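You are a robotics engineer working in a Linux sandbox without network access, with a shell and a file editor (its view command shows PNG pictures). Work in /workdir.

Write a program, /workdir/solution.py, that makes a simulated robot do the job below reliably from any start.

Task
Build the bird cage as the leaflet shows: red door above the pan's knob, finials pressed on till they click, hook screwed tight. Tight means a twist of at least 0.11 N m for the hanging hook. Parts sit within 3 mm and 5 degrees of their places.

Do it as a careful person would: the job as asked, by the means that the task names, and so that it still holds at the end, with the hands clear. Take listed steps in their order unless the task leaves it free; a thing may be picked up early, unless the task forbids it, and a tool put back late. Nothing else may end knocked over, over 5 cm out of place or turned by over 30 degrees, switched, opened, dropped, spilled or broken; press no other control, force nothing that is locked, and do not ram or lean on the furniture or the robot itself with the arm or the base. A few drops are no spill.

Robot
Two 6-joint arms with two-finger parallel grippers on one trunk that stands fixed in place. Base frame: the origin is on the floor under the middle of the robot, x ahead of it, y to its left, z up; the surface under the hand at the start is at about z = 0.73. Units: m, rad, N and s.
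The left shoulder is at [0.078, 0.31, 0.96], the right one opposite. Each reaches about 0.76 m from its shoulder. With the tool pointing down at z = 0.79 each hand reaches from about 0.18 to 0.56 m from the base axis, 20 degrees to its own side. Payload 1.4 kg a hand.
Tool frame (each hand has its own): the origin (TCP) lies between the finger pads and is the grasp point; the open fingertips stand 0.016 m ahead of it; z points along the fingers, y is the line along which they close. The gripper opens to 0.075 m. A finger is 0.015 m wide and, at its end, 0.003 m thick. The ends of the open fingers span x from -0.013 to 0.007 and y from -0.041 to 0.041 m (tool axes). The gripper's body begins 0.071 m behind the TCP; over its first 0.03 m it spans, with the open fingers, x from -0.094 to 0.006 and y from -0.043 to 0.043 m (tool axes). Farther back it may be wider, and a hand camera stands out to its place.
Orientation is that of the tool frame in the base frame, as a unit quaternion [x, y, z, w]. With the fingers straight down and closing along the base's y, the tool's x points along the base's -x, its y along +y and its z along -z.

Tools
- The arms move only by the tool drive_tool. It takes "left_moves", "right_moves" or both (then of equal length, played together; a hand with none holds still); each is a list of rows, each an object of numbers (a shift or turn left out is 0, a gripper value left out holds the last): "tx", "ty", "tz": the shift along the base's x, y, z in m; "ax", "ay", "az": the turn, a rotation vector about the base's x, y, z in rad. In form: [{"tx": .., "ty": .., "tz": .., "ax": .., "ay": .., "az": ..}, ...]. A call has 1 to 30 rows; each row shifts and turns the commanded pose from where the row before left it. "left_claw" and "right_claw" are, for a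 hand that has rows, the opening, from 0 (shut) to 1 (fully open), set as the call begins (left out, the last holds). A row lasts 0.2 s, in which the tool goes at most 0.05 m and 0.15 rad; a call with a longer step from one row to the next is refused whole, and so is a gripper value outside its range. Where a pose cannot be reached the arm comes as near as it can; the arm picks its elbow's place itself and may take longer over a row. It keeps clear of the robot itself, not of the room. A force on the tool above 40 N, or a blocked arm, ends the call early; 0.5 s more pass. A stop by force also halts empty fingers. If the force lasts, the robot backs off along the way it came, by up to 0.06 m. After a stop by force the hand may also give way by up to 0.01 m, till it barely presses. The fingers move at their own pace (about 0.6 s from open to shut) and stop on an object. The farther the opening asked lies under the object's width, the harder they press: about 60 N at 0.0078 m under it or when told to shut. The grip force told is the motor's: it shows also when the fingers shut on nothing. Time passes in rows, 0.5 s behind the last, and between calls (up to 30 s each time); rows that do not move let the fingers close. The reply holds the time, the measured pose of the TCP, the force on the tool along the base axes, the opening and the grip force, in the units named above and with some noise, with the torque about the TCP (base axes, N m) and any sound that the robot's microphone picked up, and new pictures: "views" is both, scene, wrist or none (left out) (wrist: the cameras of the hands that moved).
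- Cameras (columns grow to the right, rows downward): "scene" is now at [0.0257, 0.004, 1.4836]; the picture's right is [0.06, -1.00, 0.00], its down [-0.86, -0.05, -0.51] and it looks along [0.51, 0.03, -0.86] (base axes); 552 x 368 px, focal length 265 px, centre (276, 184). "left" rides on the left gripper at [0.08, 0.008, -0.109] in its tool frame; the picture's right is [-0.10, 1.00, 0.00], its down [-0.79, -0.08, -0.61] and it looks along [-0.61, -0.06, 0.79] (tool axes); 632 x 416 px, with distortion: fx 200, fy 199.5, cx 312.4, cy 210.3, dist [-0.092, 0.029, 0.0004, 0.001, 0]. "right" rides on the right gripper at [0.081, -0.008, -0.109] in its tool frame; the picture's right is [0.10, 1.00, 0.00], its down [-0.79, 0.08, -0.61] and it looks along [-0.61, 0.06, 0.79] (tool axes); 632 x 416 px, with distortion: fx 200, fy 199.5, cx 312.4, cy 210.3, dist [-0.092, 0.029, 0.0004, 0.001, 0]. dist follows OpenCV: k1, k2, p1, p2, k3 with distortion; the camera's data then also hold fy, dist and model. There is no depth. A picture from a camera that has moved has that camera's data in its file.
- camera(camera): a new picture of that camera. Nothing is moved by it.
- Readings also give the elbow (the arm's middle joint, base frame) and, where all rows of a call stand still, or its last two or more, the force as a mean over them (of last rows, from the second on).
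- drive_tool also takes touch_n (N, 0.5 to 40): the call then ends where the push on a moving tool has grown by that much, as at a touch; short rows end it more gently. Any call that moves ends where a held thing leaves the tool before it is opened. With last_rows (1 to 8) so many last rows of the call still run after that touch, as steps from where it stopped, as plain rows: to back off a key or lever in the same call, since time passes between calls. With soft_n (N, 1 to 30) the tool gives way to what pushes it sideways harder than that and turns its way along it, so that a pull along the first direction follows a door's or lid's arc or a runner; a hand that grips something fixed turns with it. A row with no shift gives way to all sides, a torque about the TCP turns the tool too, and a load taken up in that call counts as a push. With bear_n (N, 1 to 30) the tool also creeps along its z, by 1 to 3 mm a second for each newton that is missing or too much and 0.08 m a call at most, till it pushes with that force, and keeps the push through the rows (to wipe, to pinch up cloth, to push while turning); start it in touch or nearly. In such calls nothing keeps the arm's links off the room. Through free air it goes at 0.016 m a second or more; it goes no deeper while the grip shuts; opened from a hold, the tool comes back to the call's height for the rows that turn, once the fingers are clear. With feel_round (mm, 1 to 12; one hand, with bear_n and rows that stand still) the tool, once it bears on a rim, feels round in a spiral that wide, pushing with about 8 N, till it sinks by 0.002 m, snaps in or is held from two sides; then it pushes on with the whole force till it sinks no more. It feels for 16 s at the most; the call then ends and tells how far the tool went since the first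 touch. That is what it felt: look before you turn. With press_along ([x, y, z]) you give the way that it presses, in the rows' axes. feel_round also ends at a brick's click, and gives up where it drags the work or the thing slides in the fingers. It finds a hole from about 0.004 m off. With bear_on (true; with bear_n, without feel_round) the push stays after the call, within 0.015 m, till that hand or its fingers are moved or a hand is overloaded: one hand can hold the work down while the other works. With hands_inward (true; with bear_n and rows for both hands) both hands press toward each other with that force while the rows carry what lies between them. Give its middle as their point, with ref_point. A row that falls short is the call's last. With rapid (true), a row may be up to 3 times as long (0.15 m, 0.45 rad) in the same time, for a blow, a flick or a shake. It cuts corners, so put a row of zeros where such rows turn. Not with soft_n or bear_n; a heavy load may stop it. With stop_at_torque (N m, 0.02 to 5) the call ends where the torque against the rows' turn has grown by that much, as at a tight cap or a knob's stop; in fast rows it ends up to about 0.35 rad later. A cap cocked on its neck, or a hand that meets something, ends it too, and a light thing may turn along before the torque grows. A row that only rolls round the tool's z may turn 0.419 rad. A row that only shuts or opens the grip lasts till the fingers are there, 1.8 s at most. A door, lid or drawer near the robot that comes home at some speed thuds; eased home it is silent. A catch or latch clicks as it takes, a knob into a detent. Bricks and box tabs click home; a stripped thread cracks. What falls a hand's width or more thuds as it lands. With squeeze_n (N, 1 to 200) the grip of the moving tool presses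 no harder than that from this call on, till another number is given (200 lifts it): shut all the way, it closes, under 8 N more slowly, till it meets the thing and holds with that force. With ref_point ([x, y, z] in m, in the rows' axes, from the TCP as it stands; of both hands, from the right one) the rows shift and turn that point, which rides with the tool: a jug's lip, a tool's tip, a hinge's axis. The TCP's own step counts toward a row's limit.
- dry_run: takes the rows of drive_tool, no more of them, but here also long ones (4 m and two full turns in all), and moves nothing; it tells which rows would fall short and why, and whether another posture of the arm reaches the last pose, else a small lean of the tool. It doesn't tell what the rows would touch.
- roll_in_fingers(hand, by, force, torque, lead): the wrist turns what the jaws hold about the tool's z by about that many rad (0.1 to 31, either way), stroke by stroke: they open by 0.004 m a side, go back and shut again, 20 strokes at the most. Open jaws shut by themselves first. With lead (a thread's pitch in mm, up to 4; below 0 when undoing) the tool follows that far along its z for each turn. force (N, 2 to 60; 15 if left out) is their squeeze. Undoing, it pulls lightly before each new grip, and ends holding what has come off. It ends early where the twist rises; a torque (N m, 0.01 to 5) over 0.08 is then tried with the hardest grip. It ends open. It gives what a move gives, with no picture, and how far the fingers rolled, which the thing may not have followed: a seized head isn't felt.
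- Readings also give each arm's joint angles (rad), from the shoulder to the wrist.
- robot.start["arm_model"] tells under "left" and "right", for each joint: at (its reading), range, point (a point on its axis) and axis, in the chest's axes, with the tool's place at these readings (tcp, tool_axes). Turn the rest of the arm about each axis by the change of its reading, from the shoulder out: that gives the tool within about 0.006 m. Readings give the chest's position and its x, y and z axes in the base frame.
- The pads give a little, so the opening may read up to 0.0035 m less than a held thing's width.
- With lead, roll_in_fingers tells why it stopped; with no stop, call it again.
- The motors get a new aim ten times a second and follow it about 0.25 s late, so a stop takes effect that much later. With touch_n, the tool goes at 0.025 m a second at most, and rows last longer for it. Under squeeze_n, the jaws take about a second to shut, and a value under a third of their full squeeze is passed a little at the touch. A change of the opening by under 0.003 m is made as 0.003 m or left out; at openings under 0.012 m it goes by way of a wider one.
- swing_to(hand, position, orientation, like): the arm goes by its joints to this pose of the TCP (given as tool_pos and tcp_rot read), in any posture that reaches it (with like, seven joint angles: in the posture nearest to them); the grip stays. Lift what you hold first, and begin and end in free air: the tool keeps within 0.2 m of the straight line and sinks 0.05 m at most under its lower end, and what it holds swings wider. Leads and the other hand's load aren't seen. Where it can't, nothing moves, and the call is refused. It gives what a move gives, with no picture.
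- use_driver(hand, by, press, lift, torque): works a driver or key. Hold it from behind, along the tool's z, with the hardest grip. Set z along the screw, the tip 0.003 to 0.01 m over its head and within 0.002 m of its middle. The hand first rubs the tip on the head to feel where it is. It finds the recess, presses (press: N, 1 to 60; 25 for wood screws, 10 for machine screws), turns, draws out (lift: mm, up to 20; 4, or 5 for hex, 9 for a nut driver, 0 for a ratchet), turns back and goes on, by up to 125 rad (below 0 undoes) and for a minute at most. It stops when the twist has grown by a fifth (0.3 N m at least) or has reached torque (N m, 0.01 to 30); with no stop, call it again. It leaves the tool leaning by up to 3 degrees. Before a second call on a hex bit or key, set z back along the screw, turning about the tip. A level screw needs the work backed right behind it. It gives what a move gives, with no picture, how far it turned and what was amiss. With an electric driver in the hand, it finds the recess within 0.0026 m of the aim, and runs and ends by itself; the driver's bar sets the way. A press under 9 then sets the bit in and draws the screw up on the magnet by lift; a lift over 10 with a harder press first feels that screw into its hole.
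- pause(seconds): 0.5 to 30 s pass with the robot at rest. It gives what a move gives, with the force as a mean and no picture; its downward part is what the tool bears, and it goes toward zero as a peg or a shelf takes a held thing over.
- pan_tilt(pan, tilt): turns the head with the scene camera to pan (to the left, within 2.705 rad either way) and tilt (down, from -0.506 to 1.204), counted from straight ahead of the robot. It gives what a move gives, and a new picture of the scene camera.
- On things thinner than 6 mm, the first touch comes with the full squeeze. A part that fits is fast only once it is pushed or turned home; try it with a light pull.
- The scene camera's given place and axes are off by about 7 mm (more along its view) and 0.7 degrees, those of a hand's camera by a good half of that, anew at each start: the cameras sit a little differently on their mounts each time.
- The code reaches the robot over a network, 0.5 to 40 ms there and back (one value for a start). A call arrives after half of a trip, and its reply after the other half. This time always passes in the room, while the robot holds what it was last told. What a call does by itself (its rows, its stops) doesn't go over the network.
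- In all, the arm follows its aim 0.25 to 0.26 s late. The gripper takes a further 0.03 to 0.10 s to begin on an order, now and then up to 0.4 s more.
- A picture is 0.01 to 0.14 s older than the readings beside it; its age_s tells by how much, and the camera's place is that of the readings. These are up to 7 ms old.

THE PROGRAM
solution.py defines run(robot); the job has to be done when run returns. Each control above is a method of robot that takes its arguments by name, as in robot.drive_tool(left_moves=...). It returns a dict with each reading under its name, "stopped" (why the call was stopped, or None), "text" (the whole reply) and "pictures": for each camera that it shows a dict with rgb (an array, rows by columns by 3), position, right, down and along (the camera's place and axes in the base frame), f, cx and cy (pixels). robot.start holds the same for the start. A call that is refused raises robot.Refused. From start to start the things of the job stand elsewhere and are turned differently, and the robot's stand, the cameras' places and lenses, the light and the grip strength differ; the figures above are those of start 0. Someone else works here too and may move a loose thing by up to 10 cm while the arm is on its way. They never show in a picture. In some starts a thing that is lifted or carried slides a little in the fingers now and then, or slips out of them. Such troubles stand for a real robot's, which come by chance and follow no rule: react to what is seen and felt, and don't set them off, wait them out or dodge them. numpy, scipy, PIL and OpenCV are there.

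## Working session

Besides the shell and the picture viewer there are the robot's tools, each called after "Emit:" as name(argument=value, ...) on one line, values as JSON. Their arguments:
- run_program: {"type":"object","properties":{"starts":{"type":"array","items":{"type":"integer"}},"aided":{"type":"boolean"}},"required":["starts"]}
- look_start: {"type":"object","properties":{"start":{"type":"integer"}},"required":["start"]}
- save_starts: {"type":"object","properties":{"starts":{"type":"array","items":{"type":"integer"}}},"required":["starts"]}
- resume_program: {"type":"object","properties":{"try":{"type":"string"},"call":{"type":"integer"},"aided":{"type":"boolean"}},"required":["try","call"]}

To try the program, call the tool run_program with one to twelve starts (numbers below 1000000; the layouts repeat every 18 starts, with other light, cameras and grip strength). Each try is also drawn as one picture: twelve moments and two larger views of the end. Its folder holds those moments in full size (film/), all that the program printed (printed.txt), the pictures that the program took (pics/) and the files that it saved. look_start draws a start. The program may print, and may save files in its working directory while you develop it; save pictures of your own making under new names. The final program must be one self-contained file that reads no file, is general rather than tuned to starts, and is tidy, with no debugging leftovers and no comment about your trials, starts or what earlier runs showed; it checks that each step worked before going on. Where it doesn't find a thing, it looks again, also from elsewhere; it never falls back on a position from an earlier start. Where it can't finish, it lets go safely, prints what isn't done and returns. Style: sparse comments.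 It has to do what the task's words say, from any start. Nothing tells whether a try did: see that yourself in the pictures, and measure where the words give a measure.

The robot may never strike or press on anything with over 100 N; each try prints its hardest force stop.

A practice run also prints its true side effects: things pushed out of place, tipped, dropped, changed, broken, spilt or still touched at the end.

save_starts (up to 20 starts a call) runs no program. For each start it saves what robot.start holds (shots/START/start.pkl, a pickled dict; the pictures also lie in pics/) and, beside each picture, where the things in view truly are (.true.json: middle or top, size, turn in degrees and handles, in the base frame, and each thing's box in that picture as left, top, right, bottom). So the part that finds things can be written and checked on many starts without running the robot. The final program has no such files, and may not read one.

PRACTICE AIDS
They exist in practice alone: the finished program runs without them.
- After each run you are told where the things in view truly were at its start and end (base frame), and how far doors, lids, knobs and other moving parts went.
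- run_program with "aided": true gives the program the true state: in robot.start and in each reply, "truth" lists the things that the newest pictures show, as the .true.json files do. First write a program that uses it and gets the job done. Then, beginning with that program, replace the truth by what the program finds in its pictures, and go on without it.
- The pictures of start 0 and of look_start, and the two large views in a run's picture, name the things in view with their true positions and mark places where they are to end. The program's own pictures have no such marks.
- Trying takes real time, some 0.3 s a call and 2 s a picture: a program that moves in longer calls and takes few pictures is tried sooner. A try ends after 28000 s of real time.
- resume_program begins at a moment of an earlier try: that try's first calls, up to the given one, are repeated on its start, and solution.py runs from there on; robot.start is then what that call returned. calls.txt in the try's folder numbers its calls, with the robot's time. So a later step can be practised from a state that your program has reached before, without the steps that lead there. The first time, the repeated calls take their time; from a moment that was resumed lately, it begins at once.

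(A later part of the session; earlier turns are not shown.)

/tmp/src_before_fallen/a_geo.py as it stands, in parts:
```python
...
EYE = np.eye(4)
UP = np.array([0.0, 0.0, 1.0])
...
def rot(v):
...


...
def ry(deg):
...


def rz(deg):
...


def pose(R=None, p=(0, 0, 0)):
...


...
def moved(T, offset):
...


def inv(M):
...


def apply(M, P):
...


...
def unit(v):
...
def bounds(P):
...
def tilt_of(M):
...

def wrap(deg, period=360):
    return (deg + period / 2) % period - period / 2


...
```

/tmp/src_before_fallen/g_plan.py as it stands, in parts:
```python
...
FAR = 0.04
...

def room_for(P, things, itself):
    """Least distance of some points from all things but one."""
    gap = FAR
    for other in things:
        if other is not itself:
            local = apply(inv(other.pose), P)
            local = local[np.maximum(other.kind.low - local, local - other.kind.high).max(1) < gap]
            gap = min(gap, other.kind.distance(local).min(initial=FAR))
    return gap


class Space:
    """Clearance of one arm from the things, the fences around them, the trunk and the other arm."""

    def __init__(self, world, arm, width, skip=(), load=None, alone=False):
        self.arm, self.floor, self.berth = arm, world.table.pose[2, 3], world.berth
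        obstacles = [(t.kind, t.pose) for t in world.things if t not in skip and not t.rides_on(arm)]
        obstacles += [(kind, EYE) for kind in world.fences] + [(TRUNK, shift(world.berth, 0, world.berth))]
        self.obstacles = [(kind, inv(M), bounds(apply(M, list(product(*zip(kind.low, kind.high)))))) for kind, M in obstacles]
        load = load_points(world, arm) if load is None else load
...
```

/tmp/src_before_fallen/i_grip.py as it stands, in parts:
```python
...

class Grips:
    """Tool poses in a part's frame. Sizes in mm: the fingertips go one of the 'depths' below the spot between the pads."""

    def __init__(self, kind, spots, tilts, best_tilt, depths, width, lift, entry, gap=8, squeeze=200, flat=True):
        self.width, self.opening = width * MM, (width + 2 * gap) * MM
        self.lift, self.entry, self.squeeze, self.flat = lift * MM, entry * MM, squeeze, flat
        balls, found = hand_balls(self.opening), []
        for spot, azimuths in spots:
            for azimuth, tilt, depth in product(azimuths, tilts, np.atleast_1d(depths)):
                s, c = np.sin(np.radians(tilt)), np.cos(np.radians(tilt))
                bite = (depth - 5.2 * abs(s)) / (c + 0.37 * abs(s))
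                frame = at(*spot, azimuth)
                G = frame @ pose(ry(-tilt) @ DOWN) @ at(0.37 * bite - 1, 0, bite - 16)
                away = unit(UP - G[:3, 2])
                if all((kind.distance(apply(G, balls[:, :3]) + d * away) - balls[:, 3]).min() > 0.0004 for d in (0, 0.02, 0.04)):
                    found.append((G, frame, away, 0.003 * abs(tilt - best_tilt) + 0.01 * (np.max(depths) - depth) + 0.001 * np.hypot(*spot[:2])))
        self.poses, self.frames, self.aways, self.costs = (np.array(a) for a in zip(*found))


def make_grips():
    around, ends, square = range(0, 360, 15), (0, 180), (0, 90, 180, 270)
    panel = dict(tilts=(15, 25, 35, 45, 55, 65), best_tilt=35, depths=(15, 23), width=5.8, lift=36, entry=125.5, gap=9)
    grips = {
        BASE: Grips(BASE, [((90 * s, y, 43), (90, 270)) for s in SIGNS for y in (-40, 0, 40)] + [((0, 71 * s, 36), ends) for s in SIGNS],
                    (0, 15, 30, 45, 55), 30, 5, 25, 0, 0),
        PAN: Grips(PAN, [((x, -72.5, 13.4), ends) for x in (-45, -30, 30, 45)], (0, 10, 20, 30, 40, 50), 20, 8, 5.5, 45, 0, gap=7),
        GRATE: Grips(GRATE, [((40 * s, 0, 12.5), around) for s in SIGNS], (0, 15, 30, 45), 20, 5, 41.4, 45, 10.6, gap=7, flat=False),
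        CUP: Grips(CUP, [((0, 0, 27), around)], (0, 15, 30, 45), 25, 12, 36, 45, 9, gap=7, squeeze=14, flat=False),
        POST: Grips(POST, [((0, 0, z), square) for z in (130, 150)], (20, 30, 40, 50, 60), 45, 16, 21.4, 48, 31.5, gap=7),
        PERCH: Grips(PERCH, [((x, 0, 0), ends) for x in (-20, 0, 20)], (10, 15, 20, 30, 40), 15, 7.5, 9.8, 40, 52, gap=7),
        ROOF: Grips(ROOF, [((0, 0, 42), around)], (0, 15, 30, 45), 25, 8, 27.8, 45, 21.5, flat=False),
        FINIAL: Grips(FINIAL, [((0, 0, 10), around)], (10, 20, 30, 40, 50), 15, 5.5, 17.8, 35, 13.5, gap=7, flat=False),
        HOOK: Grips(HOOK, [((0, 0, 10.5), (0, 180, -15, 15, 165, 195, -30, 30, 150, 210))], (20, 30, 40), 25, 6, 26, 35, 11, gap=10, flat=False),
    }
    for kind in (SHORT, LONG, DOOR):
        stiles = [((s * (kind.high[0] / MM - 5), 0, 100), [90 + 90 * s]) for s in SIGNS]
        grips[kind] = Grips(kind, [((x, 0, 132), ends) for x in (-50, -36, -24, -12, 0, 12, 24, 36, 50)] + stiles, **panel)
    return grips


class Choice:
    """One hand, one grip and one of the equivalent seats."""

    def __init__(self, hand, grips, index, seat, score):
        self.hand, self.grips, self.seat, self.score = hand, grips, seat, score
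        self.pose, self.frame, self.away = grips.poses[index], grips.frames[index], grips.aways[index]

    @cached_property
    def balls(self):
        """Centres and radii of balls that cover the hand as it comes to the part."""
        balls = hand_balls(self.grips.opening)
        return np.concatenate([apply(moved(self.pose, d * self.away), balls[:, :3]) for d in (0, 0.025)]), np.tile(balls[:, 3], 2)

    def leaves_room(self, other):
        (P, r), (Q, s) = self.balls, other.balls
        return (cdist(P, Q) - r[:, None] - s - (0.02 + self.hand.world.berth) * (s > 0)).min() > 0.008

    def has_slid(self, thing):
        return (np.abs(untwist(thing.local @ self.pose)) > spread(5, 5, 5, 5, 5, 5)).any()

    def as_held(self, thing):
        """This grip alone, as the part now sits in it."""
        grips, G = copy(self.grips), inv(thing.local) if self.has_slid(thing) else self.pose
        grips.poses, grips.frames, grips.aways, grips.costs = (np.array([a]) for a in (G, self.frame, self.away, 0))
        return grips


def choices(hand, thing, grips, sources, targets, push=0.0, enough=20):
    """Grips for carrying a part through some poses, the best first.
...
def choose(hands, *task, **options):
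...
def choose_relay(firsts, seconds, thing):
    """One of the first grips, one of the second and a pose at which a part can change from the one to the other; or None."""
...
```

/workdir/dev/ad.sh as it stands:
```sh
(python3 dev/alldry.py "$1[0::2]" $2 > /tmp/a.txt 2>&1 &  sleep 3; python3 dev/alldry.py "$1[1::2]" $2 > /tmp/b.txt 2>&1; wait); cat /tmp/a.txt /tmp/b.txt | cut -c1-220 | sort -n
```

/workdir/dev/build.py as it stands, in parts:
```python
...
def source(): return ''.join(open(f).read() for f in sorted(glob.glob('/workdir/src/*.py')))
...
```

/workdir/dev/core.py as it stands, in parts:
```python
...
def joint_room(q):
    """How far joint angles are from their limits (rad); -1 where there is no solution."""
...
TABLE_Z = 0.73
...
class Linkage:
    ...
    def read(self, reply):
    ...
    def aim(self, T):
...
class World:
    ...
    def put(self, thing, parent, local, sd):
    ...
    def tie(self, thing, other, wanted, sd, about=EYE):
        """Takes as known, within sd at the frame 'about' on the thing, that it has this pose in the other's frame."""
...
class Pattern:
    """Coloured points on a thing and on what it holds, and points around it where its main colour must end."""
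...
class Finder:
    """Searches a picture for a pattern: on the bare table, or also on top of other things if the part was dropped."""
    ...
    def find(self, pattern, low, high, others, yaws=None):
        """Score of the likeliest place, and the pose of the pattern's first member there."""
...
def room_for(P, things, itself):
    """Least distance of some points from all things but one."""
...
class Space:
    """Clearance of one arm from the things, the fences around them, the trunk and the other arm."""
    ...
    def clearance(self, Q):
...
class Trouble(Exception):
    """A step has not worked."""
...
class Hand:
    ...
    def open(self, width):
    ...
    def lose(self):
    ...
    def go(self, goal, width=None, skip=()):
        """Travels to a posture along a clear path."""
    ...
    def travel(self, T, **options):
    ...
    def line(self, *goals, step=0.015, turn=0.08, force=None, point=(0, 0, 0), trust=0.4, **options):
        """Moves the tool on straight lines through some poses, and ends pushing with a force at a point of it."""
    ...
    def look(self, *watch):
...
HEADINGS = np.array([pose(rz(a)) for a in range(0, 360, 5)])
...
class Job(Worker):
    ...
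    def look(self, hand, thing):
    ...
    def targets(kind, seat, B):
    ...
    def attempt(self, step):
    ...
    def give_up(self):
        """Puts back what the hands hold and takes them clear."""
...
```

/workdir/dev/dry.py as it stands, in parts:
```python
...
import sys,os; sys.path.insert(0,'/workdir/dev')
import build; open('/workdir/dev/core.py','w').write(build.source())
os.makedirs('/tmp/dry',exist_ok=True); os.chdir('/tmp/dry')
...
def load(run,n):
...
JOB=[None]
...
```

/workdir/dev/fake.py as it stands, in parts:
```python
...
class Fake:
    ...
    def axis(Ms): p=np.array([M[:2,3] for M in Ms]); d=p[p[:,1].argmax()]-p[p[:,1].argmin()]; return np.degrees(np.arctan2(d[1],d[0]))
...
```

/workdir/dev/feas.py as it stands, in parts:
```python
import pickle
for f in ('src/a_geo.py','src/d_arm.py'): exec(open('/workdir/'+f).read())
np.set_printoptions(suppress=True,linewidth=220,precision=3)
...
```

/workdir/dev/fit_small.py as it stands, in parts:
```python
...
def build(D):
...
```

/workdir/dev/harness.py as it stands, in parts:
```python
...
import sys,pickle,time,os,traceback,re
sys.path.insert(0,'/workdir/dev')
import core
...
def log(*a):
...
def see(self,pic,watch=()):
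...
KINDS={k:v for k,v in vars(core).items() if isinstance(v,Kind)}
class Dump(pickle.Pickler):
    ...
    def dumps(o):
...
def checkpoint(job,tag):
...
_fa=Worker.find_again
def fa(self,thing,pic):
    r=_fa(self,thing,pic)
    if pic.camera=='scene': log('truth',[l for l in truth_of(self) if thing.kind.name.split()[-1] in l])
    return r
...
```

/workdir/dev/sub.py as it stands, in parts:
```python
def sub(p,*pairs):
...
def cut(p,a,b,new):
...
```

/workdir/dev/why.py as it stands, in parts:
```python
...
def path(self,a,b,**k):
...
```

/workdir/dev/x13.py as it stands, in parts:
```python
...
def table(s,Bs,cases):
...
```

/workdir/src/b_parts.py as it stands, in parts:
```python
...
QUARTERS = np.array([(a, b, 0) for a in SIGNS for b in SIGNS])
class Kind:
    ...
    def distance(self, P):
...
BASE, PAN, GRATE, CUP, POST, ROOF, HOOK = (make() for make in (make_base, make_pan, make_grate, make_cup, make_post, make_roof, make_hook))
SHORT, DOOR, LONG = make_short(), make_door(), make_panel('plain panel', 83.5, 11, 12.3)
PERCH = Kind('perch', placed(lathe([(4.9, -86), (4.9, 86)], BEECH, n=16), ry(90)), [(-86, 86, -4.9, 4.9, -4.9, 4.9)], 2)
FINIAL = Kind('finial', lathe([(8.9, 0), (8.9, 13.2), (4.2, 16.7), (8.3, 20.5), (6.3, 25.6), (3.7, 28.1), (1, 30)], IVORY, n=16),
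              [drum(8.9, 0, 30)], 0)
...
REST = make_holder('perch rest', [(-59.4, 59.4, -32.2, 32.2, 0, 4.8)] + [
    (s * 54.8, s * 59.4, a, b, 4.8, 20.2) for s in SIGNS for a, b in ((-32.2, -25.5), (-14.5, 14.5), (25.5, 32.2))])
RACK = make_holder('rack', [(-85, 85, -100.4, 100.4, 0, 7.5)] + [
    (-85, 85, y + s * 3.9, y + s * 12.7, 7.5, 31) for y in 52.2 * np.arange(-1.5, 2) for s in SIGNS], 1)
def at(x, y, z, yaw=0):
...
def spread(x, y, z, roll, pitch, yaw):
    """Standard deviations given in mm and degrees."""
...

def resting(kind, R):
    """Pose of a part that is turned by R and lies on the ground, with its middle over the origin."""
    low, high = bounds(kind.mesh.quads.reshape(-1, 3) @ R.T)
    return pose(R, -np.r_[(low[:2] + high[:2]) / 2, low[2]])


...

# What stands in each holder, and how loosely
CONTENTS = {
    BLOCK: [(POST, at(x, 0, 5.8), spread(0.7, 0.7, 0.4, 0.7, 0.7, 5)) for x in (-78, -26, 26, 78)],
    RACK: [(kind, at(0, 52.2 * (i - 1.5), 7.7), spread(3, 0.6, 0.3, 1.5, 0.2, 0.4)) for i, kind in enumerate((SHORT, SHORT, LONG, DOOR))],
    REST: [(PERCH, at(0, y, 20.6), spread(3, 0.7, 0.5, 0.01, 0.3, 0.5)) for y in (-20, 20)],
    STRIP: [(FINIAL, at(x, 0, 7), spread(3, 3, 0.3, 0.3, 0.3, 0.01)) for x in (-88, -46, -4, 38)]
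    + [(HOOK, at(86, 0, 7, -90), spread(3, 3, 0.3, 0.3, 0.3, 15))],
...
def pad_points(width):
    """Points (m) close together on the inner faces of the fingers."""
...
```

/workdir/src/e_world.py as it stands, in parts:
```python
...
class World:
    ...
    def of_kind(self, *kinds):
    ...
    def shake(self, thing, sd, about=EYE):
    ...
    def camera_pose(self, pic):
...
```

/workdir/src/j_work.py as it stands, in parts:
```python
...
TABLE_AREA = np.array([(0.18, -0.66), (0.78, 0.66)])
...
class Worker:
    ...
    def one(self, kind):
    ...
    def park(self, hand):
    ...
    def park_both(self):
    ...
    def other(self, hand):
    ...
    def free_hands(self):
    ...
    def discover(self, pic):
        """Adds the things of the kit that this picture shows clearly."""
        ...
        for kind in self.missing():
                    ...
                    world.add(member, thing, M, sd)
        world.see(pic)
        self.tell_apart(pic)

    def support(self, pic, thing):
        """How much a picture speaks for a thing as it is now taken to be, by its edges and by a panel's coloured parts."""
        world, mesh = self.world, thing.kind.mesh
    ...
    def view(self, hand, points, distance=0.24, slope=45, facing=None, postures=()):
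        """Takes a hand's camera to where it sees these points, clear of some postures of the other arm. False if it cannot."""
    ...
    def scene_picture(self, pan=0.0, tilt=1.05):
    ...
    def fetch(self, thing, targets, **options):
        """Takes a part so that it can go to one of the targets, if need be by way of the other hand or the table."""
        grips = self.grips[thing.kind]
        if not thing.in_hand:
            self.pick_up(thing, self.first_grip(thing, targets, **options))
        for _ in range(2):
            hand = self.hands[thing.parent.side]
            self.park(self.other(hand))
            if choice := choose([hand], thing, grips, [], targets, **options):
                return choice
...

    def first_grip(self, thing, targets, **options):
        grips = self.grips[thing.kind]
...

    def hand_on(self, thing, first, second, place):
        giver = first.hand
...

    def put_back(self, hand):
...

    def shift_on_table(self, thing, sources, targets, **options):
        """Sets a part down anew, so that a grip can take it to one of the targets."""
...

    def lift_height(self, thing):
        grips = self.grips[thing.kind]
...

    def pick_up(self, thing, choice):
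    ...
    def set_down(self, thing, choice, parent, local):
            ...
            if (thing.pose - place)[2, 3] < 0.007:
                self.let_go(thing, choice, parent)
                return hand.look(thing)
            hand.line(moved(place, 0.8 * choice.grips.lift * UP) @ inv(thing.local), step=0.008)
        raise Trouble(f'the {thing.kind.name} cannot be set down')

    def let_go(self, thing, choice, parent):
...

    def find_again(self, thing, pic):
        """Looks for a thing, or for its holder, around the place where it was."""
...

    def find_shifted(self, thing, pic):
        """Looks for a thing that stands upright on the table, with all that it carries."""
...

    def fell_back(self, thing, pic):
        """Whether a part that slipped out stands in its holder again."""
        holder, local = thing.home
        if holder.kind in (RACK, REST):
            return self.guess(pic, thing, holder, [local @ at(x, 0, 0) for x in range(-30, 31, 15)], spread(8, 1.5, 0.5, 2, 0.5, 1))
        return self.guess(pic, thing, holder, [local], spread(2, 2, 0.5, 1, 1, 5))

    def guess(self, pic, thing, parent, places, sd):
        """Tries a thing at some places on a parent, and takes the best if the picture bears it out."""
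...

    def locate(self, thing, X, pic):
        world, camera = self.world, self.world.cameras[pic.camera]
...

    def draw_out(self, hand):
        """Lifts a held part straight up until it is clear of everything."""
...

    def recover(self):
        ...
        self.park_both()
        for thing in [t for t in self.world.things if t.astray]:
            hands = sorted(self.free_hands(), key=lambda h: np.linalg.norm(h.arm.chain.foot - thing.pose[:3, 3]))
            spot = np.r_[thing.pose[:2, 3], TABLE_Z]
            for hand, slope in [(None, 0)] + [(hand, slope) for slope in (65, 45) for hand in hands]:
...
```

```bash
cd /workdir && cat > /tmp/e3.py <<'E'
import sys; sys.path.insert(0,'/workdir/dev')
from sub import *
sub('a_geo.py',"def wrap(deg, period=360):","""def roll_of(M):
    return np.degrees(np.arctan2(M[2, 1], -M[2, 0]))


def wrap(deg, period=360):""")
cut('b_parts.py','def resting(kind, R):','# What stands in each holder','''# How a dropped part can come to rest, if not just upright
FALLEN = {CUP: [rz(0), ry(85), ry(180)], FINIAL: [rz(0), ry(90)], POST: [ry(90)],
          HOOK: [rz(0)] + [ry(90) @ rz(roll) for roll in (-85, -45, 45, 85)]}


def resting(kind, R):
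    """Pose of a part that is turned by R and lies on the ground, with its middle over the origin."""
    low, high = bounds(kind.mesh.quads.reshape(-1, 3) @ R.T)
    return pose(R, -np.r_[(low[:2] + high[:2]) / 2, low[2]])


def settled(kind, X):
    """The pose of rest on the ground that is nearest to X."""
    change = min((tilt_of(R) - tilt_of(X) for R in FALLEN.get(kind, [EYE])), key=abs)
    R = rot(np.radians(change) * unit(np.cross(UP, X[:3, 2]))) @ X[:3, :3]
    return moved(resting(kind, R), (X - resting(kind, X[:3, :3]))[:3, 3] * (1, 1, 0))


''')
sub('i_grip.py',
'''    """Tool poses in a part's frame. Sizes in mm: the fingertips go one of the 'depths' below the spot between the pads."""
''','''    """Tool poses in the frame of a part that is turned by 'rest'.

    Sizes in mm: the fingertips go one of the 'depths' below the spot between the pads."""
''',
"gap=8, squeeze=200, flat=True):","gap=8, squeeze=200, flat=True, rest=rz(0)):",
"frame = at(*spot, azimuth)","frame = at(*spot) @ pose(rest.T @ rz(azimuth))",
"away = unit(UP - G[:3, 2])","away = unit(rest[2] - G[:3, 2])",
"""                if all((kind.distance(apply(G, balls[:, :3]) + d * away) - balls[:, 3]).min() > 0.0004 for d in (0, 0.02, 0.04)):
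""","""                room = min((kind.distance(apply(G, balls[:, :3]) + d * away) - balls[:, 3]).min() for d in (0, 0.02, 0.04))
                if room > 0.0004 and (kind is not HOOK or kind.distance(apply(G, pad_points(self.width))).min() > 0):
""",
"25, 12, 36, 45, 9, gap=7, squeeze=14, flat=False)","25, 12, 36, 45, 9, gap=7, squeeze=CUP_SQUEEZE, flat=False)",
"class Grips:","CUP_SQUEEZE = 24\n\n\nclass Grips:",
"""class Choice:
""",'''def grips_across(kind, roll):
    """Grips for a part that lies on its side, rolled so far about its axis."""
    heights, depth, width = {CUP: ([17], 8, 34.5), FINIAL: ([8], 5.5, 17.8), HOOK: ([9], 7, 26), POST: ([100, 130, 150], 7, 21.4)}[kind]
    return Grips(kind, [((0, 0, z), (0, 180)) for z in heights], range(-50, 51, 5), 0, depth, width, 45, 0,
                 squeeze=CUP_SQUEEZE if kind is CUP else 200, rest=ry(90) @ rz(roll))


class Choice:
''',
"""        PERCH: Grips(PERCH, [((x, 0, 0), ends) for x in (-20, 0, 20)], (10, 15, 20, 30, 40), 15, 7.5, 9.8, 40, 52, gap=7),
""","""        PERCH: perch_grips(7.5),
""",
"def make_grips():","""def perch_grips(depth):
    return Grips(PERCH, [((x, 0, 0), (0, 180)) for x in (-20, 0, 20)], (10, 15, 20, 30, 40), 15, depth, 9.8, 40, 52, gap=7)


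def make_grips():""")
sub('j_work.py',
"""        grips = self.grips[thing.kind]
        if not thing.in_hand:
            self.pick_up(thing, self.first_grip(thing, targets, **options))
""","""        grips = self.grips[thing.kind]
        if not thing.in_hand:
            for _ in range(5):
                if thing.kind in (CUP, FINIAL, HOOK) and tilt_of(thing.pose) > 45:
                    self.stand_up(thing)
            self.pick_up(thing, self.first_grip(thing, targets, **options))
""")
cut('j_work.py','    def first_grip(self','    def hand_on(self','''    def grips_for(self, thing):
        if thing.kind in FALLEN and tilt_of(thing.pose) > 45:
            return grips_across(thing.kind, roll_of(thing.pose))
        return perch_grips(3.3) if thing.kind is PERCH and thing.parent is self.world.table else self.grips[thing.kind]

    def lifted(self, thing):
        return [thing.pose, moved(thing.pose, self.lift_height(thing) * UP)]

    def first_grip(self, thing, targets, **options):
        giver, taker = hands = sorted(self.hands.values(), key=lambda hand: np.linalg.norm(hand.arm.chain.foot - thing.pose[:3, 3]))
        for tries_left in (2, 1, 0):
            grips = self.grips_for(thing)
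            if choice := choose(hands, thing, grips, self.lifted(thing), targets, **options):
                return choice
            if thing.kind not in (PAN, ROOF):
                firsts = choices(giver, thing, grips, [], [(None, self.lifted(thing))], enough=99)
                if relay := choose_relay(firsts, choices(taker, thing, self.grips[thing.kind], [], targets, enough=99, **options), thing):
                    return relay[0]
            if not (tries_left and self.shift_on_table(thing, grips, targets, **options)):
                raise Trouble(f'no grip takes the {thing.kind.name} to its place')

''')
cut('j_work.py','    def shift_on_table(self','    def lift_height(self','''    def spots(self, thing, R, count):
        """Poses on the table near a part at which it has room when turned by R: some for each heading, the best first."""
        world, rest, found = self.world, resting(thing.kind, R), []
        for yaw in range(0, 360, 30):
            places = []
            for x, y in product(np.arange(-0.15, 0.151, 0.025), repeat=2):
                X = pose(rz(yaw), (*thing.pose[:2, 3] + (x, y), world.table.pose[2, 3])) @ rest
                P = apply(X, thing.kind.points[::2])
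                room = min(room_for(P, world.things, thing), P[:, 0].min() + 0.03 - self.front, *(f.distance(P).min() for f in world.fences))
                places += [(room - 0.1 * np.hypot(x, y), X)] * bool(room > 0.003)
            found += sorted(places, key=lambda p: -p[0])[::2][:count]
        return [(X, [X, moved(X, 0.045 * UP)]) for _, X in sorted(found, key=lambda p: -p[0])]

    def move_on_table(self, thing, choice):
        self.pick_up(thing, choice)
        self.set_down(thing, choice, self.world.table, inv(self.world.table.pose) @ choice.seat)

    def shift_on_table(self, thing, grips, targets, **options):
        """Sets a part down anew, so that a grip can take it to one of the targets. False if that cannot be done."""
        hands, flat = self.hands.values(), settled(thing.kind, thing.pose)[:3, :3]
        if thing.kind in (SHORT, LONG, DOOR) or (thing.kind is POST and tilt_of(thing.pose) < 45):
            return False
        for spot in self.spots(thing, flat, 5):
            choice = choose(hands, thing, grips, self.lifted(thing), [spot], enough=5)
            if choice and choose(hands, thing, grips, spot[1], targets, enough=1, **options):
                self.move_on_table(thing, choice)
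                return True
        return False

    def stand_up(self, thing):
        """Turns a part that has fallen over a quarter turn toward upright. Let go a little short of that, it tips into place."""
        kind, roll, inverted = thing.kind, roll_of(thing.pose), tilt_of(thing.pose) > 135
        spots = self.spots(thing, ry(105 if inverted else 15) @ rz(roll), 6)
        tasks = [(grips_across(kind, roll + turn), [(X @ at(0, 0, 0, turn), way @ at(0, 0, 0, turn)) for X, way in spots])
                 for turn in (range(0, 360, 30) if inverted else [0])]
        found = [c for grips, targets in tasks if (c := choose(self.hands.values(), thing, grips, self.lifted(thing), targets))]
        if found:
            self.move_on_table(thing, max(found, key=lambda c: c.score))
        elif not self.shift_on_table(thing, *tasks[0]):
            raise Trouble(f'the {kind.name} cannot be stood up')
        self.search(thing)

''')
sub('j_work.py',
"""                self.let_go(thing, choice, parent)
                return hand.look(thing)
""","""                return self.let_go(thing, choice, parent)
""")
cut('j_work.py','    def find_again(self','    def find_shifted(self','''    def search(self, thing):
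        """Looks for a thing from the head and from the hands, and again from close by at whatever may be it."""
        lost_at, thing.astray = np.r_[thing.pose[:2, 3], TABLE_Z], True
        around_cage = sorted(apply(self.one(BASE).pose, [(0.17, 0, 0), (-0.17, 0, 0), (0, 0.15, 0), (0, -0.15, 0)]),
                             key=lambda site: np.linalg.norm(site - lost_at))
        for site, slope in [(None, 0), (lost_at, 65), (lost_at, 40)] + [(site, 60) for site in around_cage]:
            if self.find_again(thing, self.picture_of(site, 0.3, slope), lost_at) and thing.astray:
                self.find_again(thing, self.picture_of(thing.pose[:3, 3], 0.2, 55), lost_at)
            if not thing.astray:
                thing.sought = True
                return
        raise Trouble(f'the {thing.kind.name} is nowhere to be seen')

    def picture_of(self, site, distance, slope):
        """A picture of a place from the nearer hand that can see it, else one from the head."""
        for hand in [] if site is None else sorted(self.free_hands(), key=lambda h: np.linalg.norm(h.arm.chain.foot - site)):
            self.park(self.other(hand))
            if self.view(hand, site + 0.03 * QUARTERS, distance, slope):
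                hand.look()
                return hand.picture
        self.park_both()
        pic = self.scene_picture()
        self.world.see(pic)
        return pic

    def find_again(self, thing, pic, near):
        """True if the picture shows the thing or something like it; it stays astray unless it is seen clearly."""
        if thing.parent.kind in CONTENTS:
            self.find_shifted(thing.parent, pic)
        if (thing.parent is not self.world.table and thing.points >= 15 and thing.fit > 0.45
                or self.fell_back(thing, pic) or thing.kind is BASE and self.find_shifted(thing, pic)):
            thing.astray = False
        return not thing.astray or thing.kind is not BASE and self.find_dropped(thing, pic, near)

    def find_dropped(self, thing, pic, near):
        world, kind = self.world, thing.kind
        finder, others = Finder(world, pic, dropped=True), [t for t in world.things if t is not thing]
        low, high = np.clip([near[:2] - 0.28, near[:2] + 0.28], *TABLE_AREA)
        found = [finder.find(Pattern([(kind, resting(kind, R))]), low, high, others) for R in FALLEN.get(kind, [rz(0)])]
        score, X = max(found, key=lambda f: f[0])[:2]
        log('find dropped', kind.name, pic.camera, *('%.2f %s t%.0f r%.0f |' % (f[0], f[1][:3, 3] * 1000, tilt_of(f[1]), roll_of(f[1])) for f in found if f[0]))
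        if score < 0.55:
            return False
        flat = world.table.pose @ settled(kind, inv(world.table.pose) @ X)
        if room_for(apply(flat, kind.points), others, thing) > 0:
            self.locate(thing, flat, pic, 0.1 if tilt_of(flat) < 45 else 2)
        else:
            self.locate(thing, X, pic, 5)
        pixels = np.linalg.norm(kind.high - kind.low) * pic.f[0] / np.linalg.norm((X - world.camera_pose(pic))[:3, 3])
        if score > 0.66 and pixels > 27:
            thing.astray = False
            world.see(pic)
        return True

''')
sub('j_work.py',
"""        holder, local = thing.home
        if holder.kind in (RACK, REST):
            return self.guess(pic, thing, holder, [local @ at(x, 0, 0) for x in range(-30, 31, 15)], spread(8, 1.5, 0.5, 2, 0.5, 1))
        return self.guess(""","""        holder, local = thing.home or (self.world.table, None)
        if holder.kind in (RACK, REST):
            return self.guess(pic, thing, holder, [local @ at(x, 0, 0) for x in range(-30, 31, 15)], spread(8, 1.5, 0.5, 2, 0.5, 1))
        return holder.kind in CONTENTS and self.guess(""",
"""        world.see(pic)
        thing.astray = False
        return True

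    def locate""","""        world.see(pic)
        return True

    def locate""")
cut('j_work.py','    def locate(self','    def draw_out(self','''    def locate(self, thing, X, pic, wobble=0.1):
        """Puts a thing where a picture has shown it. 'wobble' tells how well its tilt is known, in degrees."""
        world, camera = self.world, self.world.cameras[pic.camera]
        world.put(thing, world.table, inv(world.table.pose) @ X, spread(0, 0, 0, 0, 0, 5 * wobble))
        world.shake(thing, spread(30, 30, 0.15 + wobble / 2, wobble, wobble, 6 * (thing.kind.turns > 0 or wobble > 1)), pose(X[:3, :3].T))
        world.tie(thing, camera, inv(camera.pose) @ X, spread(3, 3, 3, *[2 + 3 * wobble] * 3))

''')
cut('j_work.py',"        for thing in [t for t in self.world.things if t.astray]:",None,'''        for thing in [t for t in self.world.things if t.astray]:
            self.search(thing)
''')
sub('/workdir/dev/harness.py',"""def fa(self,thing,pic):
    r=_fa(self,thing,pic)""","""def fa(self,thing,pic,near):
    r=_fa(self,thing,pic,near)""")
E
python3 /tmp/e3.py; cat > dev/x18.py <<'E'
"""Dry runs with a fallen part."""
import sys; sys.path.insert(0,'/workdir/dev')
from why import *
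def search(self,thing):
    self.park_both(); thing.local=settled(thing.kind,thing.local); thing.astray=False
Job.search=search
STEP={'CUP':6,'POST':8,'PERCH':14,'FINIAL':19,'HOOK':23,'ROOF':18,'GRATE':5}
name=sys.argv[1]; kind=KINDS[name]
for s in eval(sys.argv[2]):
    f=f'/workdir/runs/fake/ck/{1000*STEP[name]+s}.pkl'
    core.log=lambda *a:None
    if not os.path.exists(f):
        job=load('fake',s)
        with contextlib.redirect_stdout(io.StringIO()): go(job,STEP[name])
        open(f,'wb').write(Dump.dumps((job,0,'x')))
    for rep in range(int(sys.argv[3])):
        job=load('fake',1000*STEP[name]+s); rng=np.random.default_rng(100*s+rep); w=job.world; JOB[0]=job
        t=min([t for t in w.of_kind(kind) if not t.seated],key=lambda t:abs(t.pose[1,3])); a,b=t.pose[:2,3],job.one(BASE).pose[:2,3]
        Rs=[R for R in FALLEN.get(kind,[rz(0)]) if tilt_of(R)>45] or [rz(0)]; R=Rs[rng.integers(len(Rs))]
        for _ in range(3000):
            p=a+(b-a)*rng.uniform(0,.6)+rng.normal(0,.04,2); X=pose(rz(rng.uniform(0,360)),(*p,0))@resting(kind,R); P=apply(w.table.pose@X,kind.points)
            if room_for(P,w.things,t)>0.003 and P[:,0].min()>job.front-.02 and w.fences[2].distance(P).min()>0: break
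        t.parent,t.local,t.home=w.table,X,(w.table,X); out=[]; core.log=lambda *a:out.append(a); t0=time.time(); room=room_for(P,w.things,t); fr=min(f.distance(P).min() for f in w.fences)
        try:
            with contextlib.redirect_stdout(io.StringIO()): go(job,STEP[name]+1)
            r='ok'
        except Trouble as e: r='FAIL %s'%e; open(f'/workdir/runs/fake/ck/{100+s}.pkl','wb').write(Dump.dumps((job,0,'fail')))
        print(s,rep,np.round(p*1000).astype(int),'t%.0f room %.0f %.0f'%(tilt_of(X),room*1000,fr*1000),r,'%.0fs'%(time.time()-t0),*[f'{a[2][0]}{a[3]}' if a[0]=='fit' else 'relay' for a in out if a[0] in('fit','relay')],flush=True)
E
export OMP_NUM_THREADS=1; (timeout 550 python3 dev/x18.py CUP "range(0,18,2)" 2 > /tmp/o1.txt 2>&1 &) ; timeout 550 python3 dev/x18.py FINIAL "range(0,18,2)" 2 2>&1 | tail -30; cat /tmp/o1.txt | tail -30
```

```text
0 0 [ 504 -175] t90 room 40 175 ok 7s r-0.15 r-0.18 r-0.07
0 1 [ 555 -218] t90 room 40 124 ok 7s r-0.17 r-0.26 r-0.07
2 0 [ 481 -266] t90 room 40 229 ok 2s r-0.33 r-0.07
2 1 [ 437 -246] t90 room 40 262 ok 2s r-0.17 r-0.07
4 0 [ 460 -293] t90 room 40 189 ok 2s r-0.17 r-0.07
4 1 [ 491 -186] t90 room 40 159 ok 2s r-0.36 r-0.07
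6 0 [ 402 -210] t90 room 40 236 ok 7s r-0.12 r-0.18 r-0.04
6 1 [ 431 -165] t90 room 40 204 ok 3s r-0.17 r-0.04
8 0 [ 301 -393] t90 room 40 197 ok 2s r-0.16 r-0.04
8 1 [ 255 -387] t90 room 40 203 ok 7s r-0.12 r-0.17 r-0.04
10 0 [ 494 -273] t90 room 40 157 ok 2s r-0.25 r-0.04
10 1 [ 498 -363] t90 room 40 150 ok 7s r-0.12 r-0.18 r-0.04
12 0 [ 420 -333] t90 room 40 163 ok 2s r-0.17 r-0.04
12 1 [ 435 -336] t90 room 40 144 ok 2s r-0.17 r-0.04
14 0 [ 545 -308] t90 room 40 35 ok 6s r-0.18 r-0.17 r-0.07
14 1 [ 470 -244] t90 room 40 113 ok 2s r-0.18 r-0.07
16 0 [ 339 -411] t90 room 29 155 ok 6s r-0.12 r-0.18 r-0.04
16 1 [ 241 -492] t90 room 40 76 ok 6s r-0.12 r-0.16 r-0.04
0 0 [ 405 -307] t180 room 35 146 ok 5s r0.03 r0.15 r0.18
0 1 [ 408 -187] t85 room 40 263 ok 2s r0.15 r0.18
2 0 [ 319 -165] t85 room 30 335 ok 2s r-0.04 l0.18
2 1 [ 321 -193] t85 room 40 305 ok 2s r0.15 r0.18
4 0 [ 413 -251] t180 room 35 232 ok 6s r0.03 r0.06 r0.18
4 1 [ 375 -363] t85 room 40 116 ok 2s r0.15 r0.18
6 0 [ 496 -462] t85 room 40 46 FAIL the cup cannot be stood up 7s
6 1 [ 549 -442] t85 room 26 59 FAIL the cup cannot be stood up 7s
8 0 [ 311 -340] t85 room 40 240 ok 2s r0.13 r0.18
8 1 [ 372 -284] t85 room 8 201 ok 2s r0.1 r0.18
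10 0 [ 445 -273] t85 room 12 198 ok 2s r0.12 r0.18
10 1 [ 333 -459] t180 room 40 86 ok 10s r0.03 r0.14 r-0.09 r0.18
12 0 [ 275 -393] t180 room 40 155 ok 6s r0.03 r0.14 r0.18
12 1 [ 310 -414] t180 room 29 135 ok 5s r0.02 r0.13 r0.18
14 0 [ 355 -162] t85 room 10 222 ok 2s r-0.07 r0.18
14 1 [ 258 -244] t180 room 40 263 ok 6s r0.03 r0.14 r0.18
16 0 [ 358 -161] t85 room 7 215 FAIL the cup cannot be stood up 5s
16 1 [ 256 -169] t85 room 30 316 ok 6s r0.15 r0.02 l0.12
```

```bash
cd /workdir && cat > /tmp/e4.py <<'E'
import sys; sys.path.insert(0,'/workdir/dev')
from sub import *
cut('j_work.py','    def spots(self','    def move_on_table(self','''    def spots(self, thing, R, count):
        """Targets on the table at which a part has room when turned by R: a few for each heading, the best first."""
        world, found = self.world, []
        grid = np.array(list(product(np.arange(self.front, 0.56, 0.02), np.arange(-0.44, 0.45, 0.02), [world.table.pose[2, 3]])))
        away = np.linalg.norm(grid - thing.pose[:3, 3], axis=1)
        grid, away = grid[away < 0.28], away[away < 0.28]
        for yaw in range(0, 360, 30):
            X = pose(rz(yaw)) @ resting(thing.kind, R)
            P = (grid[:, None] + apply(X, thing.kind.points[::2])).reshape(-1, 3)
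            room = np.minimum(gaps_to(P, world.things, thing), P[:, 0] + 0.03 - self.front)
            room = np.min([room] + [f.distance(P) for f in world.fences], 0).reshape(len(grid), -1).min(1)
            merit = np.where(room > 0.003, room - 0.1 * away, -np.inf)
            for _ in range(count):
                if np.isfinite(merit[k := merit.argmax()]):
                    found.append((merit[k], moved(X, grid[k])))
                    merit[np.linalg.norm(grid - grid[k], axis=1) < min(0.07, 0.01 + 1.5 * room[k])] = -np.inf
        return [(X, [X, moved(X, 0.045 * UP)]) for _, X in sorted(found, key=lambda f: -f[0])]

''')
cut('g_plan.py','def room_for(P','class Space:','''def gaps_to(P, things, itself):
    """Distance of each point, up to FAR, from all things but one."""
    gaps = np.full(len(P), FAR)
    for other in things:
        if other is not itself:
            local = apply(inv(other.pose), P)
            near = np.maximum(other.kind.low - local, local - other.kind.high).max(1) < gaps
            gaps[near] = np.minimum(gaps[near], other.kind.distance(local[near]))
    return gaps


def room_for(P, things, itself):
    return gaps_to(P, things, itself).min()


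''')
sub('j_work.py',"spots = self.spots(thing, ry(105 if inverted else 15) @ rz(roll), 6)","spots = self.spots(thing, ry(105 if inverted else 15) @ rz(roll), 10)",
"self.spots(thing, flat, 5)","self.spots(thing, flat, 10)")
E
python3 /tmp/e4.py; python3 dev/build.py
export OMP_NUM_THREADS=1; (timeout 570 python3 dev/x18.py CUP "[6,16,1,3,5,7]" 3 > /tmp/o1.txt 2>&1; timeout 300 python3 dev/x18.py POST "range(0,18,3)" 3 >> /tmp/o1.txt 2>&1 ) & timeout 550 python3 dev/x18.py HOOK "range(0,18,2)" 2 2>&1 | tail -30;  timeout 250 python3 dev/x18.py PERCH "range(0,18,3)" 2 2>&1 | tail -30; wait; cat /tmp/o1.txt | tail -40
```

```text
Traceback (most recent call last):
  File "/workdir/dev/x18.py", line 3, in <module>
    from why import *
  File "/workdir/dev/why.py", line 2, in <module>
    from dry import *
  File "/workdir/dev/dry.py", line 5, in <module>
    import harness; from harness import *
    ^^^^^^^^^^^^^^
  File "/workdir/dev/harness.py", line 6, in <module>
    np.set_printoptions(suppress=True,linewidth=200,precision=1)
    ^^
NameError: name 'np' is not defined
0 0 [504 198] t0 room 23 107 ok 0s l-0.1
0 1 [554 201] t0 room 9 58 ok 0s l-0.05
3 0 [489 211] t0 room 40 25 ok 0s l-0.05
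3 1 [511 147] t0 room 40 31 ok 0s l-0.05
6 0 [548 118] t0 room 4 30 ok 0s l-0.07
6 1 [477 109] t0 room 22 141 FAIL no grip takes the perch to its place 3s
9 0 [425 100] t0 room 5 92 FAIL no grip takes the perch to its place 3s
9 1 [437  87] t0 room 4 80 FAIL no grip takes the perch to its place 3s
12 0 [427 192] t0 room 3 171 ok 1s l-0.07
12 1 [445  85] t0 room 4 74 FAIL no grip takes the perch to its place 2s
15 0 [505  48] t0 room 15 59 FAIL no grip takes the perch to its place 3s
15 1 [536  68] t0 room 6 32 ok 0s l-0.1
6 0 [ 496 -462] t85 room 40 46 ok 2s r0.09 r0.15 r0.18
6 1 [ 549 -442] t85 room 26 59 ok 2s r0.1 r0.15 r0.18
6 2 [ 396 -177] t85 room 20 232 ok 1s r0.03 r0.18
16 0 [ 358 -161] t85 room 7 215 FAIL the cup cannot be stood up 3s
16 1 [ 256 -169] t85 room 30 316 ok 2s r0.15 r-0.06 r0.18
16 2 [ 318 -328] t85 room 40 232 ok 1s r0.15 r0.18
1 0 [ 382 -113] t180 room 8 204 ok 3s l-0.01 r-0.02 r0.18
1 1 [ 371 -145] t85 room 19 213 ok 1s r0.15 r0.18
1 2 [ 347 -109] t85 room 24 241 ok 1s r0.15 r0.18
3 0 [ 343 -154] t85 room 40 235 ok 1s r0.15 l0.18
3 1 [ 263 -259] t85 room 37 175 ok 1s r0.15 r0.18
3 2 [ 252 -134] t180 room 40 306 ok 3s r0.03 r0.12 l0.18
5 0 [ 308 -114] t180 room 18 296 ok 4s r0.03 r-0.08 l0.06 l0.18
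5 1 [ 294 -198] t180 room 40 247 ok 3s r-0.05 l-0.11 l0.18
5 2 [ 271 -288] t85 room 40 157 ok 2s r0.16 r-0.05 l0.18
7 0 [ 406 -198] t85 room 23 239 ok 1s r0.15 r0.18
7 1 [ 408 -209] t85 room 34 235 ok 1s r0.15 r0.18
7 2 [ 433 -192] t85 room 21 215 ok 1s r0.15 r0.18
0 0 [409 202] t90 room 10 192 ok 0s l0.07
0 1 [426 188] t90 room 10 175 ok 3s l-0.26 l-0.04
0 2 [430 201] t90 room 17 169 ok 0s r-0.24
3 0 [285 245] t90 room 13 273 ok 0s l0.08
3 1 [312 276] t90 room 21 248 ok 0s l0.08
3 2 [369 398] t90 room 4 121 ok 0s l0.08
6 0 [403 130] t90 room 11 145 FAIL no grip takes the post to its place 4s
6 1 [431 209] t90 room 4 181 ok 3s l-0.48 l-0.13
6 2 [381 135] t90 room 7 171 ok 0s l0.06
9 0 [259  69] t90 room 16 311 ok 0s l0.08
9 1 [293 163] t90 room 10 236 ok 0s l0.08
9 2 [289 166] t90 room 3 229 ok 0s l0.08
12 0 [354 226] t90 room 9 183 ok 0s l0.08
12 1 [324 101] t90 room 4 175 FAIL no grip takes the post to its place 5s
12 2 [248 144] t90 room 17 264 ok 3s l-0.08 r-0.08
15 0 [420  69] t90 room 6 136 ok 0s r-0.18
15 1 [366  84] t90 room 5 192 ok 0s l-0.12
15 2 [392  65] t90 room 9 163 FAIL no grip takes the post to its place 4s
```

```bash
cd /workdir && python3 - <<'E'
import sys; sys.path.insert(0,'/workdir/dev')
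from sub import *
sub('i_grip.py',"""def perch_grips(depth):
    return Grips(PERCH, [((x, 0, 0), (0, 180)) for x in (-20, 0, 20)], (10, 15, 20, 30, 40), 15, depth, 9.8, 40, 52, gap=7)


""","",
"        PERCH: perch_grips(7.5),\n","        PERCH: Grips(PERCH, [((x, 0, 0), ends) for x in (-20, 0, 20)], (10, 15, 20, 30, 40), 15, 7.5, 9.8, 40, 52, gap=7),\n",
"""    heights, depth, width = {CUP""","""    if kind is PERCH:
        return Grips(kind, [((x, 0, 0), (0, 180)) for x in range(-75, 76, 25)], range(-30, 51, 10), 15, 3.3, 9.8, 40, 52, gap=7)
    heights, depth, width = {CUP""",
"POST: ([100, 130, 150], 7, 21.4)","POST: (range(50, 161, 25), 7, 21.4)")
sub('j_work.py',"""        if thing.kind in FALLEN and tilt_of(thing.pose) > 45:
            return grips_across(thing.kind, roll_of(thing.pose))
        return perch_grips(3.3) if thing.kind is PERCH and thing.parent is self.world.table else self.grips[thing.kind]
""","""        fallen = thing.parent is self.world.table and (thing.kind is PERCH or thing.kind in FALLEN and tilt_of(thing.pose) > 45)
        return grips_across(thing.kind, roll_of(thing.pose)) if fallen else self.grips[thing.kind]
""")
sub('/workdir/dev/dry.py',"open('/workdir/dev/core.py','w').write(build.source())","src=build.source()\nif src!=open('/workdir/dev/core.py').read(): open('/workdir/dev/core.py','w').write(src)")
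E
python3 dev/build.py
export OMP_NUM_THREADS=1; (timeout 300 python3 dev/x18.py POST "range(6,18,3)" 3 > /tmp/o1.txt 2>&1; timeout 250 python3 dev/x18.py PERCH "range(6,18,3)" 2 >> /tmp/o1.txt 2>&1 ) & timeout 550 python3 dev/x18.py HOOK "range(0,18,2)" 2 2>&1 | tail -30; wait; cat /tmp/o1.txt | tail -40
```

```text
0 0 [ 611 -279] t90 room 13 58 ok 4s r-0.1 r-0.26 r0.06
0 1 [ 513 -173] t90 room 40 160 ok 3s r0.04 r-0.07 r0.06
2 0 [ 504 -226] t90 room 40 186 ok 2s r-0.06 r0.09
2 1 [ 459 -299] t90 room 40 191 ok 2s r-0.07 r0.09
4 0 [ 593 -234] t90 room 40 46 ok 2s r-0.09 r0.06
4 1 [ 594 -342] t90 room 14 39 ok 4s r-0.1 r-0.17 r0.06
6 0 [ 452 -169] t90 room 40 162 ok 2s r-0.27 r0.09
6 1 [ 525 -218] t90 room 40 98 ok 3s r0.04 r-0.06 r0.09
8 0 [ 305 -336] t90 room 40 247 ok 2s r-0.07 r0.09
8 1 [ 510 -383] t90 room 40 53 ok 4s r0.03 r-0.07 r0.09
10 0 [ 601 -237] t90 room 40 30 FAIL no grip takes the hook to its place 4s r-0.06
10 1 [ 576 -403] t90 room 16 61 ok 3s r-0.08 r-0.07 r0.09
12 0 [ 517 -360] t90 room 26 60 ok 2s r-0.22 r0.09
12 1 [ 462 -351] t90 room 40 109 ok 2s r-0.06 r0.09
14 0 [ 451 -190] t90 room 40 127 ok 4s r0.04 r-0.06 r0.06
14 1 [ 454 -302] t90 room 40 110 ok 2s r-0.06 r0.06
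16 0 [ 435 -220] t90 room 40 129 ok 2s r-0.06 r0.09
16 1 [ 363 -253] t90 room 40 202 ok 2s r-0.06 r0.07
6 0 [403 130] t90 room 11 145 FAIL no grip takes the post to its place 5s
6 1 [431 209] t90 room 4 181 ok 3s l-0.19 l-0.13
6 2 [381 135] t90 room 7 171 ok 0s l0.06
9 0 [259  69] t90 room 16 311 ok 0s l0.08
9 1 [293 163] t90 room 10 236 ok 0s l0.08
9 2 [289 166] t90 room 3 229 ok 0s l0.08
12 0 [354 226] t90 room 9 183 ok 0s l0.08
12 1 [324 101] t90 room 4 175 ok 3s r-0.11 r0.0
12 2 [248 144] t90 room 17 264 ok 2s l-0.09 r-0.08
15 0 [420  69] t90 room 6 136 ok 0s r-0.16
15 1 [366  84] t90 room 5 192 ok 0s l-0.09
15 2 [392  65] t90 room 9 163 FAIL no grip takes the post to its place 6s
6 0 [548 118] t0 room 4 30 ok 1s l-0.07
6 1 [477 109] t0 room 22 141 ok 1s l-0.55
9 0 [425 100] t0 room 5 92 ok 3s l-0.53 l-0.13
9 1 [437  87] t0 room 4 80 ok 4s r-0.48 r-0.07
12 0 [427 192] t0 room 3 171 ok 1s l-0.07
12 1 [445  85] t0 room 4 74 ok 3s l-0.48 r-0.1
15 0 [505  48] t0 room 15 59 ok 2s l-0.57 l-0.55
15 1 [536  68] t0 room 6 32 ok 1s l-0.1
```

```bash
cd /workdir && python3 - <<'E'
import sys; sys.path.insert(0,'/workdir/dev')
from sub import *
sub('i_grip.py',"(0, 180, -15, 15, 165, 195, -30, 30, 150, 210))], (20, 30, 40), 25, 6, 26, 35, 11, gap=10, flat=False)","(0, 180, -15, 15, 165, 195, -30, 30, 150, 210))], (20, 30, 40, 0), 25, 6, 26, 35, 11, gap=10,\n                    flat=False)")
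sub('j_work.py',"np.arange(self.front, 0.56, 0.02)","np.arange(self.front, 0.53, 0.02)")
E
cat > dev/drops.py <<'E'
"""Practice only: lets go of a part on purpose, to exercise the recovery."""
PENDING=[]
_pu=Worker.pick_up
def pu(self,thing,choice):
    _pu(self,thing,choice)
    if thing.kind not in PENDING: return
    PENDING.remove(thing.kind); rng=np.random.default_rng(S['n']*7+int(thing.pose[0,3]*1e5)); hand=choice.hand; w=self.world
    a,b=thing.pose[:3,3],self.one(BASE).pose[:3,3]
    for _ in range(400):
        d=np.r_[(b-a)[:2]*rng.uniform(0,.55)+rng.normal(0,.04,2),rng.uniform(.0,.13)]
        R=rot(np.radians(rng.normal(0,9,3))); T=pose(R@hand.pose[:3,:3],hand.pose[:3,3]+d); X=T@thing.local
        P=apply(X,thing.kind.points); P[:,2]=TABLE_Z+.004
        if thing.kind in (FINIAL,HOOK) and room_for(P,w.of_kind(ROOF,BASE),thing)<.035: continue
        if P[:,0].min()<self.front+.03: continue
        q=hand.arm.aim(T)
        if joint_room(q)>.1 and Space(w,hand.arm,hand.arm.width).clearance(q)[0]>.02: break
    hand.travel(T); log('DROPPING',thing.kind.name,thing.pose[:3,3]*1000)
    hand.line(moved(T,np.r_[unit((b-a)[:2])*.03,.01]),step=.012,width=choice.grips.opening); hand.lose()
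Worker.pick_up=pu
E
cat > dev/exp.py <<'E'
exec(open('/workdir/dev/drops.py').read(),globals())
def experiment(job):
    steps=list(job.steps())
    def do(name,f):
        try: job.attempt(f); log('RESULT',name,'ok')
        except Trouble as e:
            log('RESULT',name,'FAILED',e); job.give_up()
            for t in job.world.things:
                if t.astray or (t.parent is job.world.table and t.home and t.kind not in (BASE,PAN)): t.astray=False; t.seated=True
        checkpoint(job,name)
    for k in range(6): job.k=k; job.attempt(steps[k][1])
    for k,kind in ((6,CUP),(7,CUP),(8,POST)):
        PENDING[:]=[kind]; job.k=k; do(kind.name,steps[k][1])
    def move(t):
        def f():
            X=pose(None,(0.33,-0.2 if t.kind is not PERCH else 0.2,0.85))
            c=job.fetch(t,[(None,[X@T,moved(X@T,.03*UP)]) for T in HEADINGS[::3]])
            if t.home[0] is job.world.table: job.put_back(c.hand)
        return f
    for t in job.world.of_kind(FINIAL)[:2]+job.world.of_kind(HOOK)+job.world.of_kind(PERCH)[:1]:
        PENDING[:]=[t.kind]; do(t.kind.name,move(t))
E
echo "dict(exp=1)" > dev/cfg.txt; python3 dev/build.py; export OMP_NUM_THREADS=1; python3 dev/x18.py HOOK "[10]" 1; bash dev/ad.sh "[0,5]"
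```

```text
10 0 [ 601 -237] t90 room 40 30 ok 2s r-0.06 r0.09
0 ok 17s base [410.  50.] -82 ease 0.42 [(np.float64(0.3), np.float64(0.3), np.float64(0.3))] slides 6 picks 20  told 2 relays 1 low []
5 ok 19s base [370.  40.] -75 ease 0.50 [(np.float64(0.44), np.float64(0.44), np.float64(0.44))] slides 5 picks 20  told 2 relays 1 low []
```

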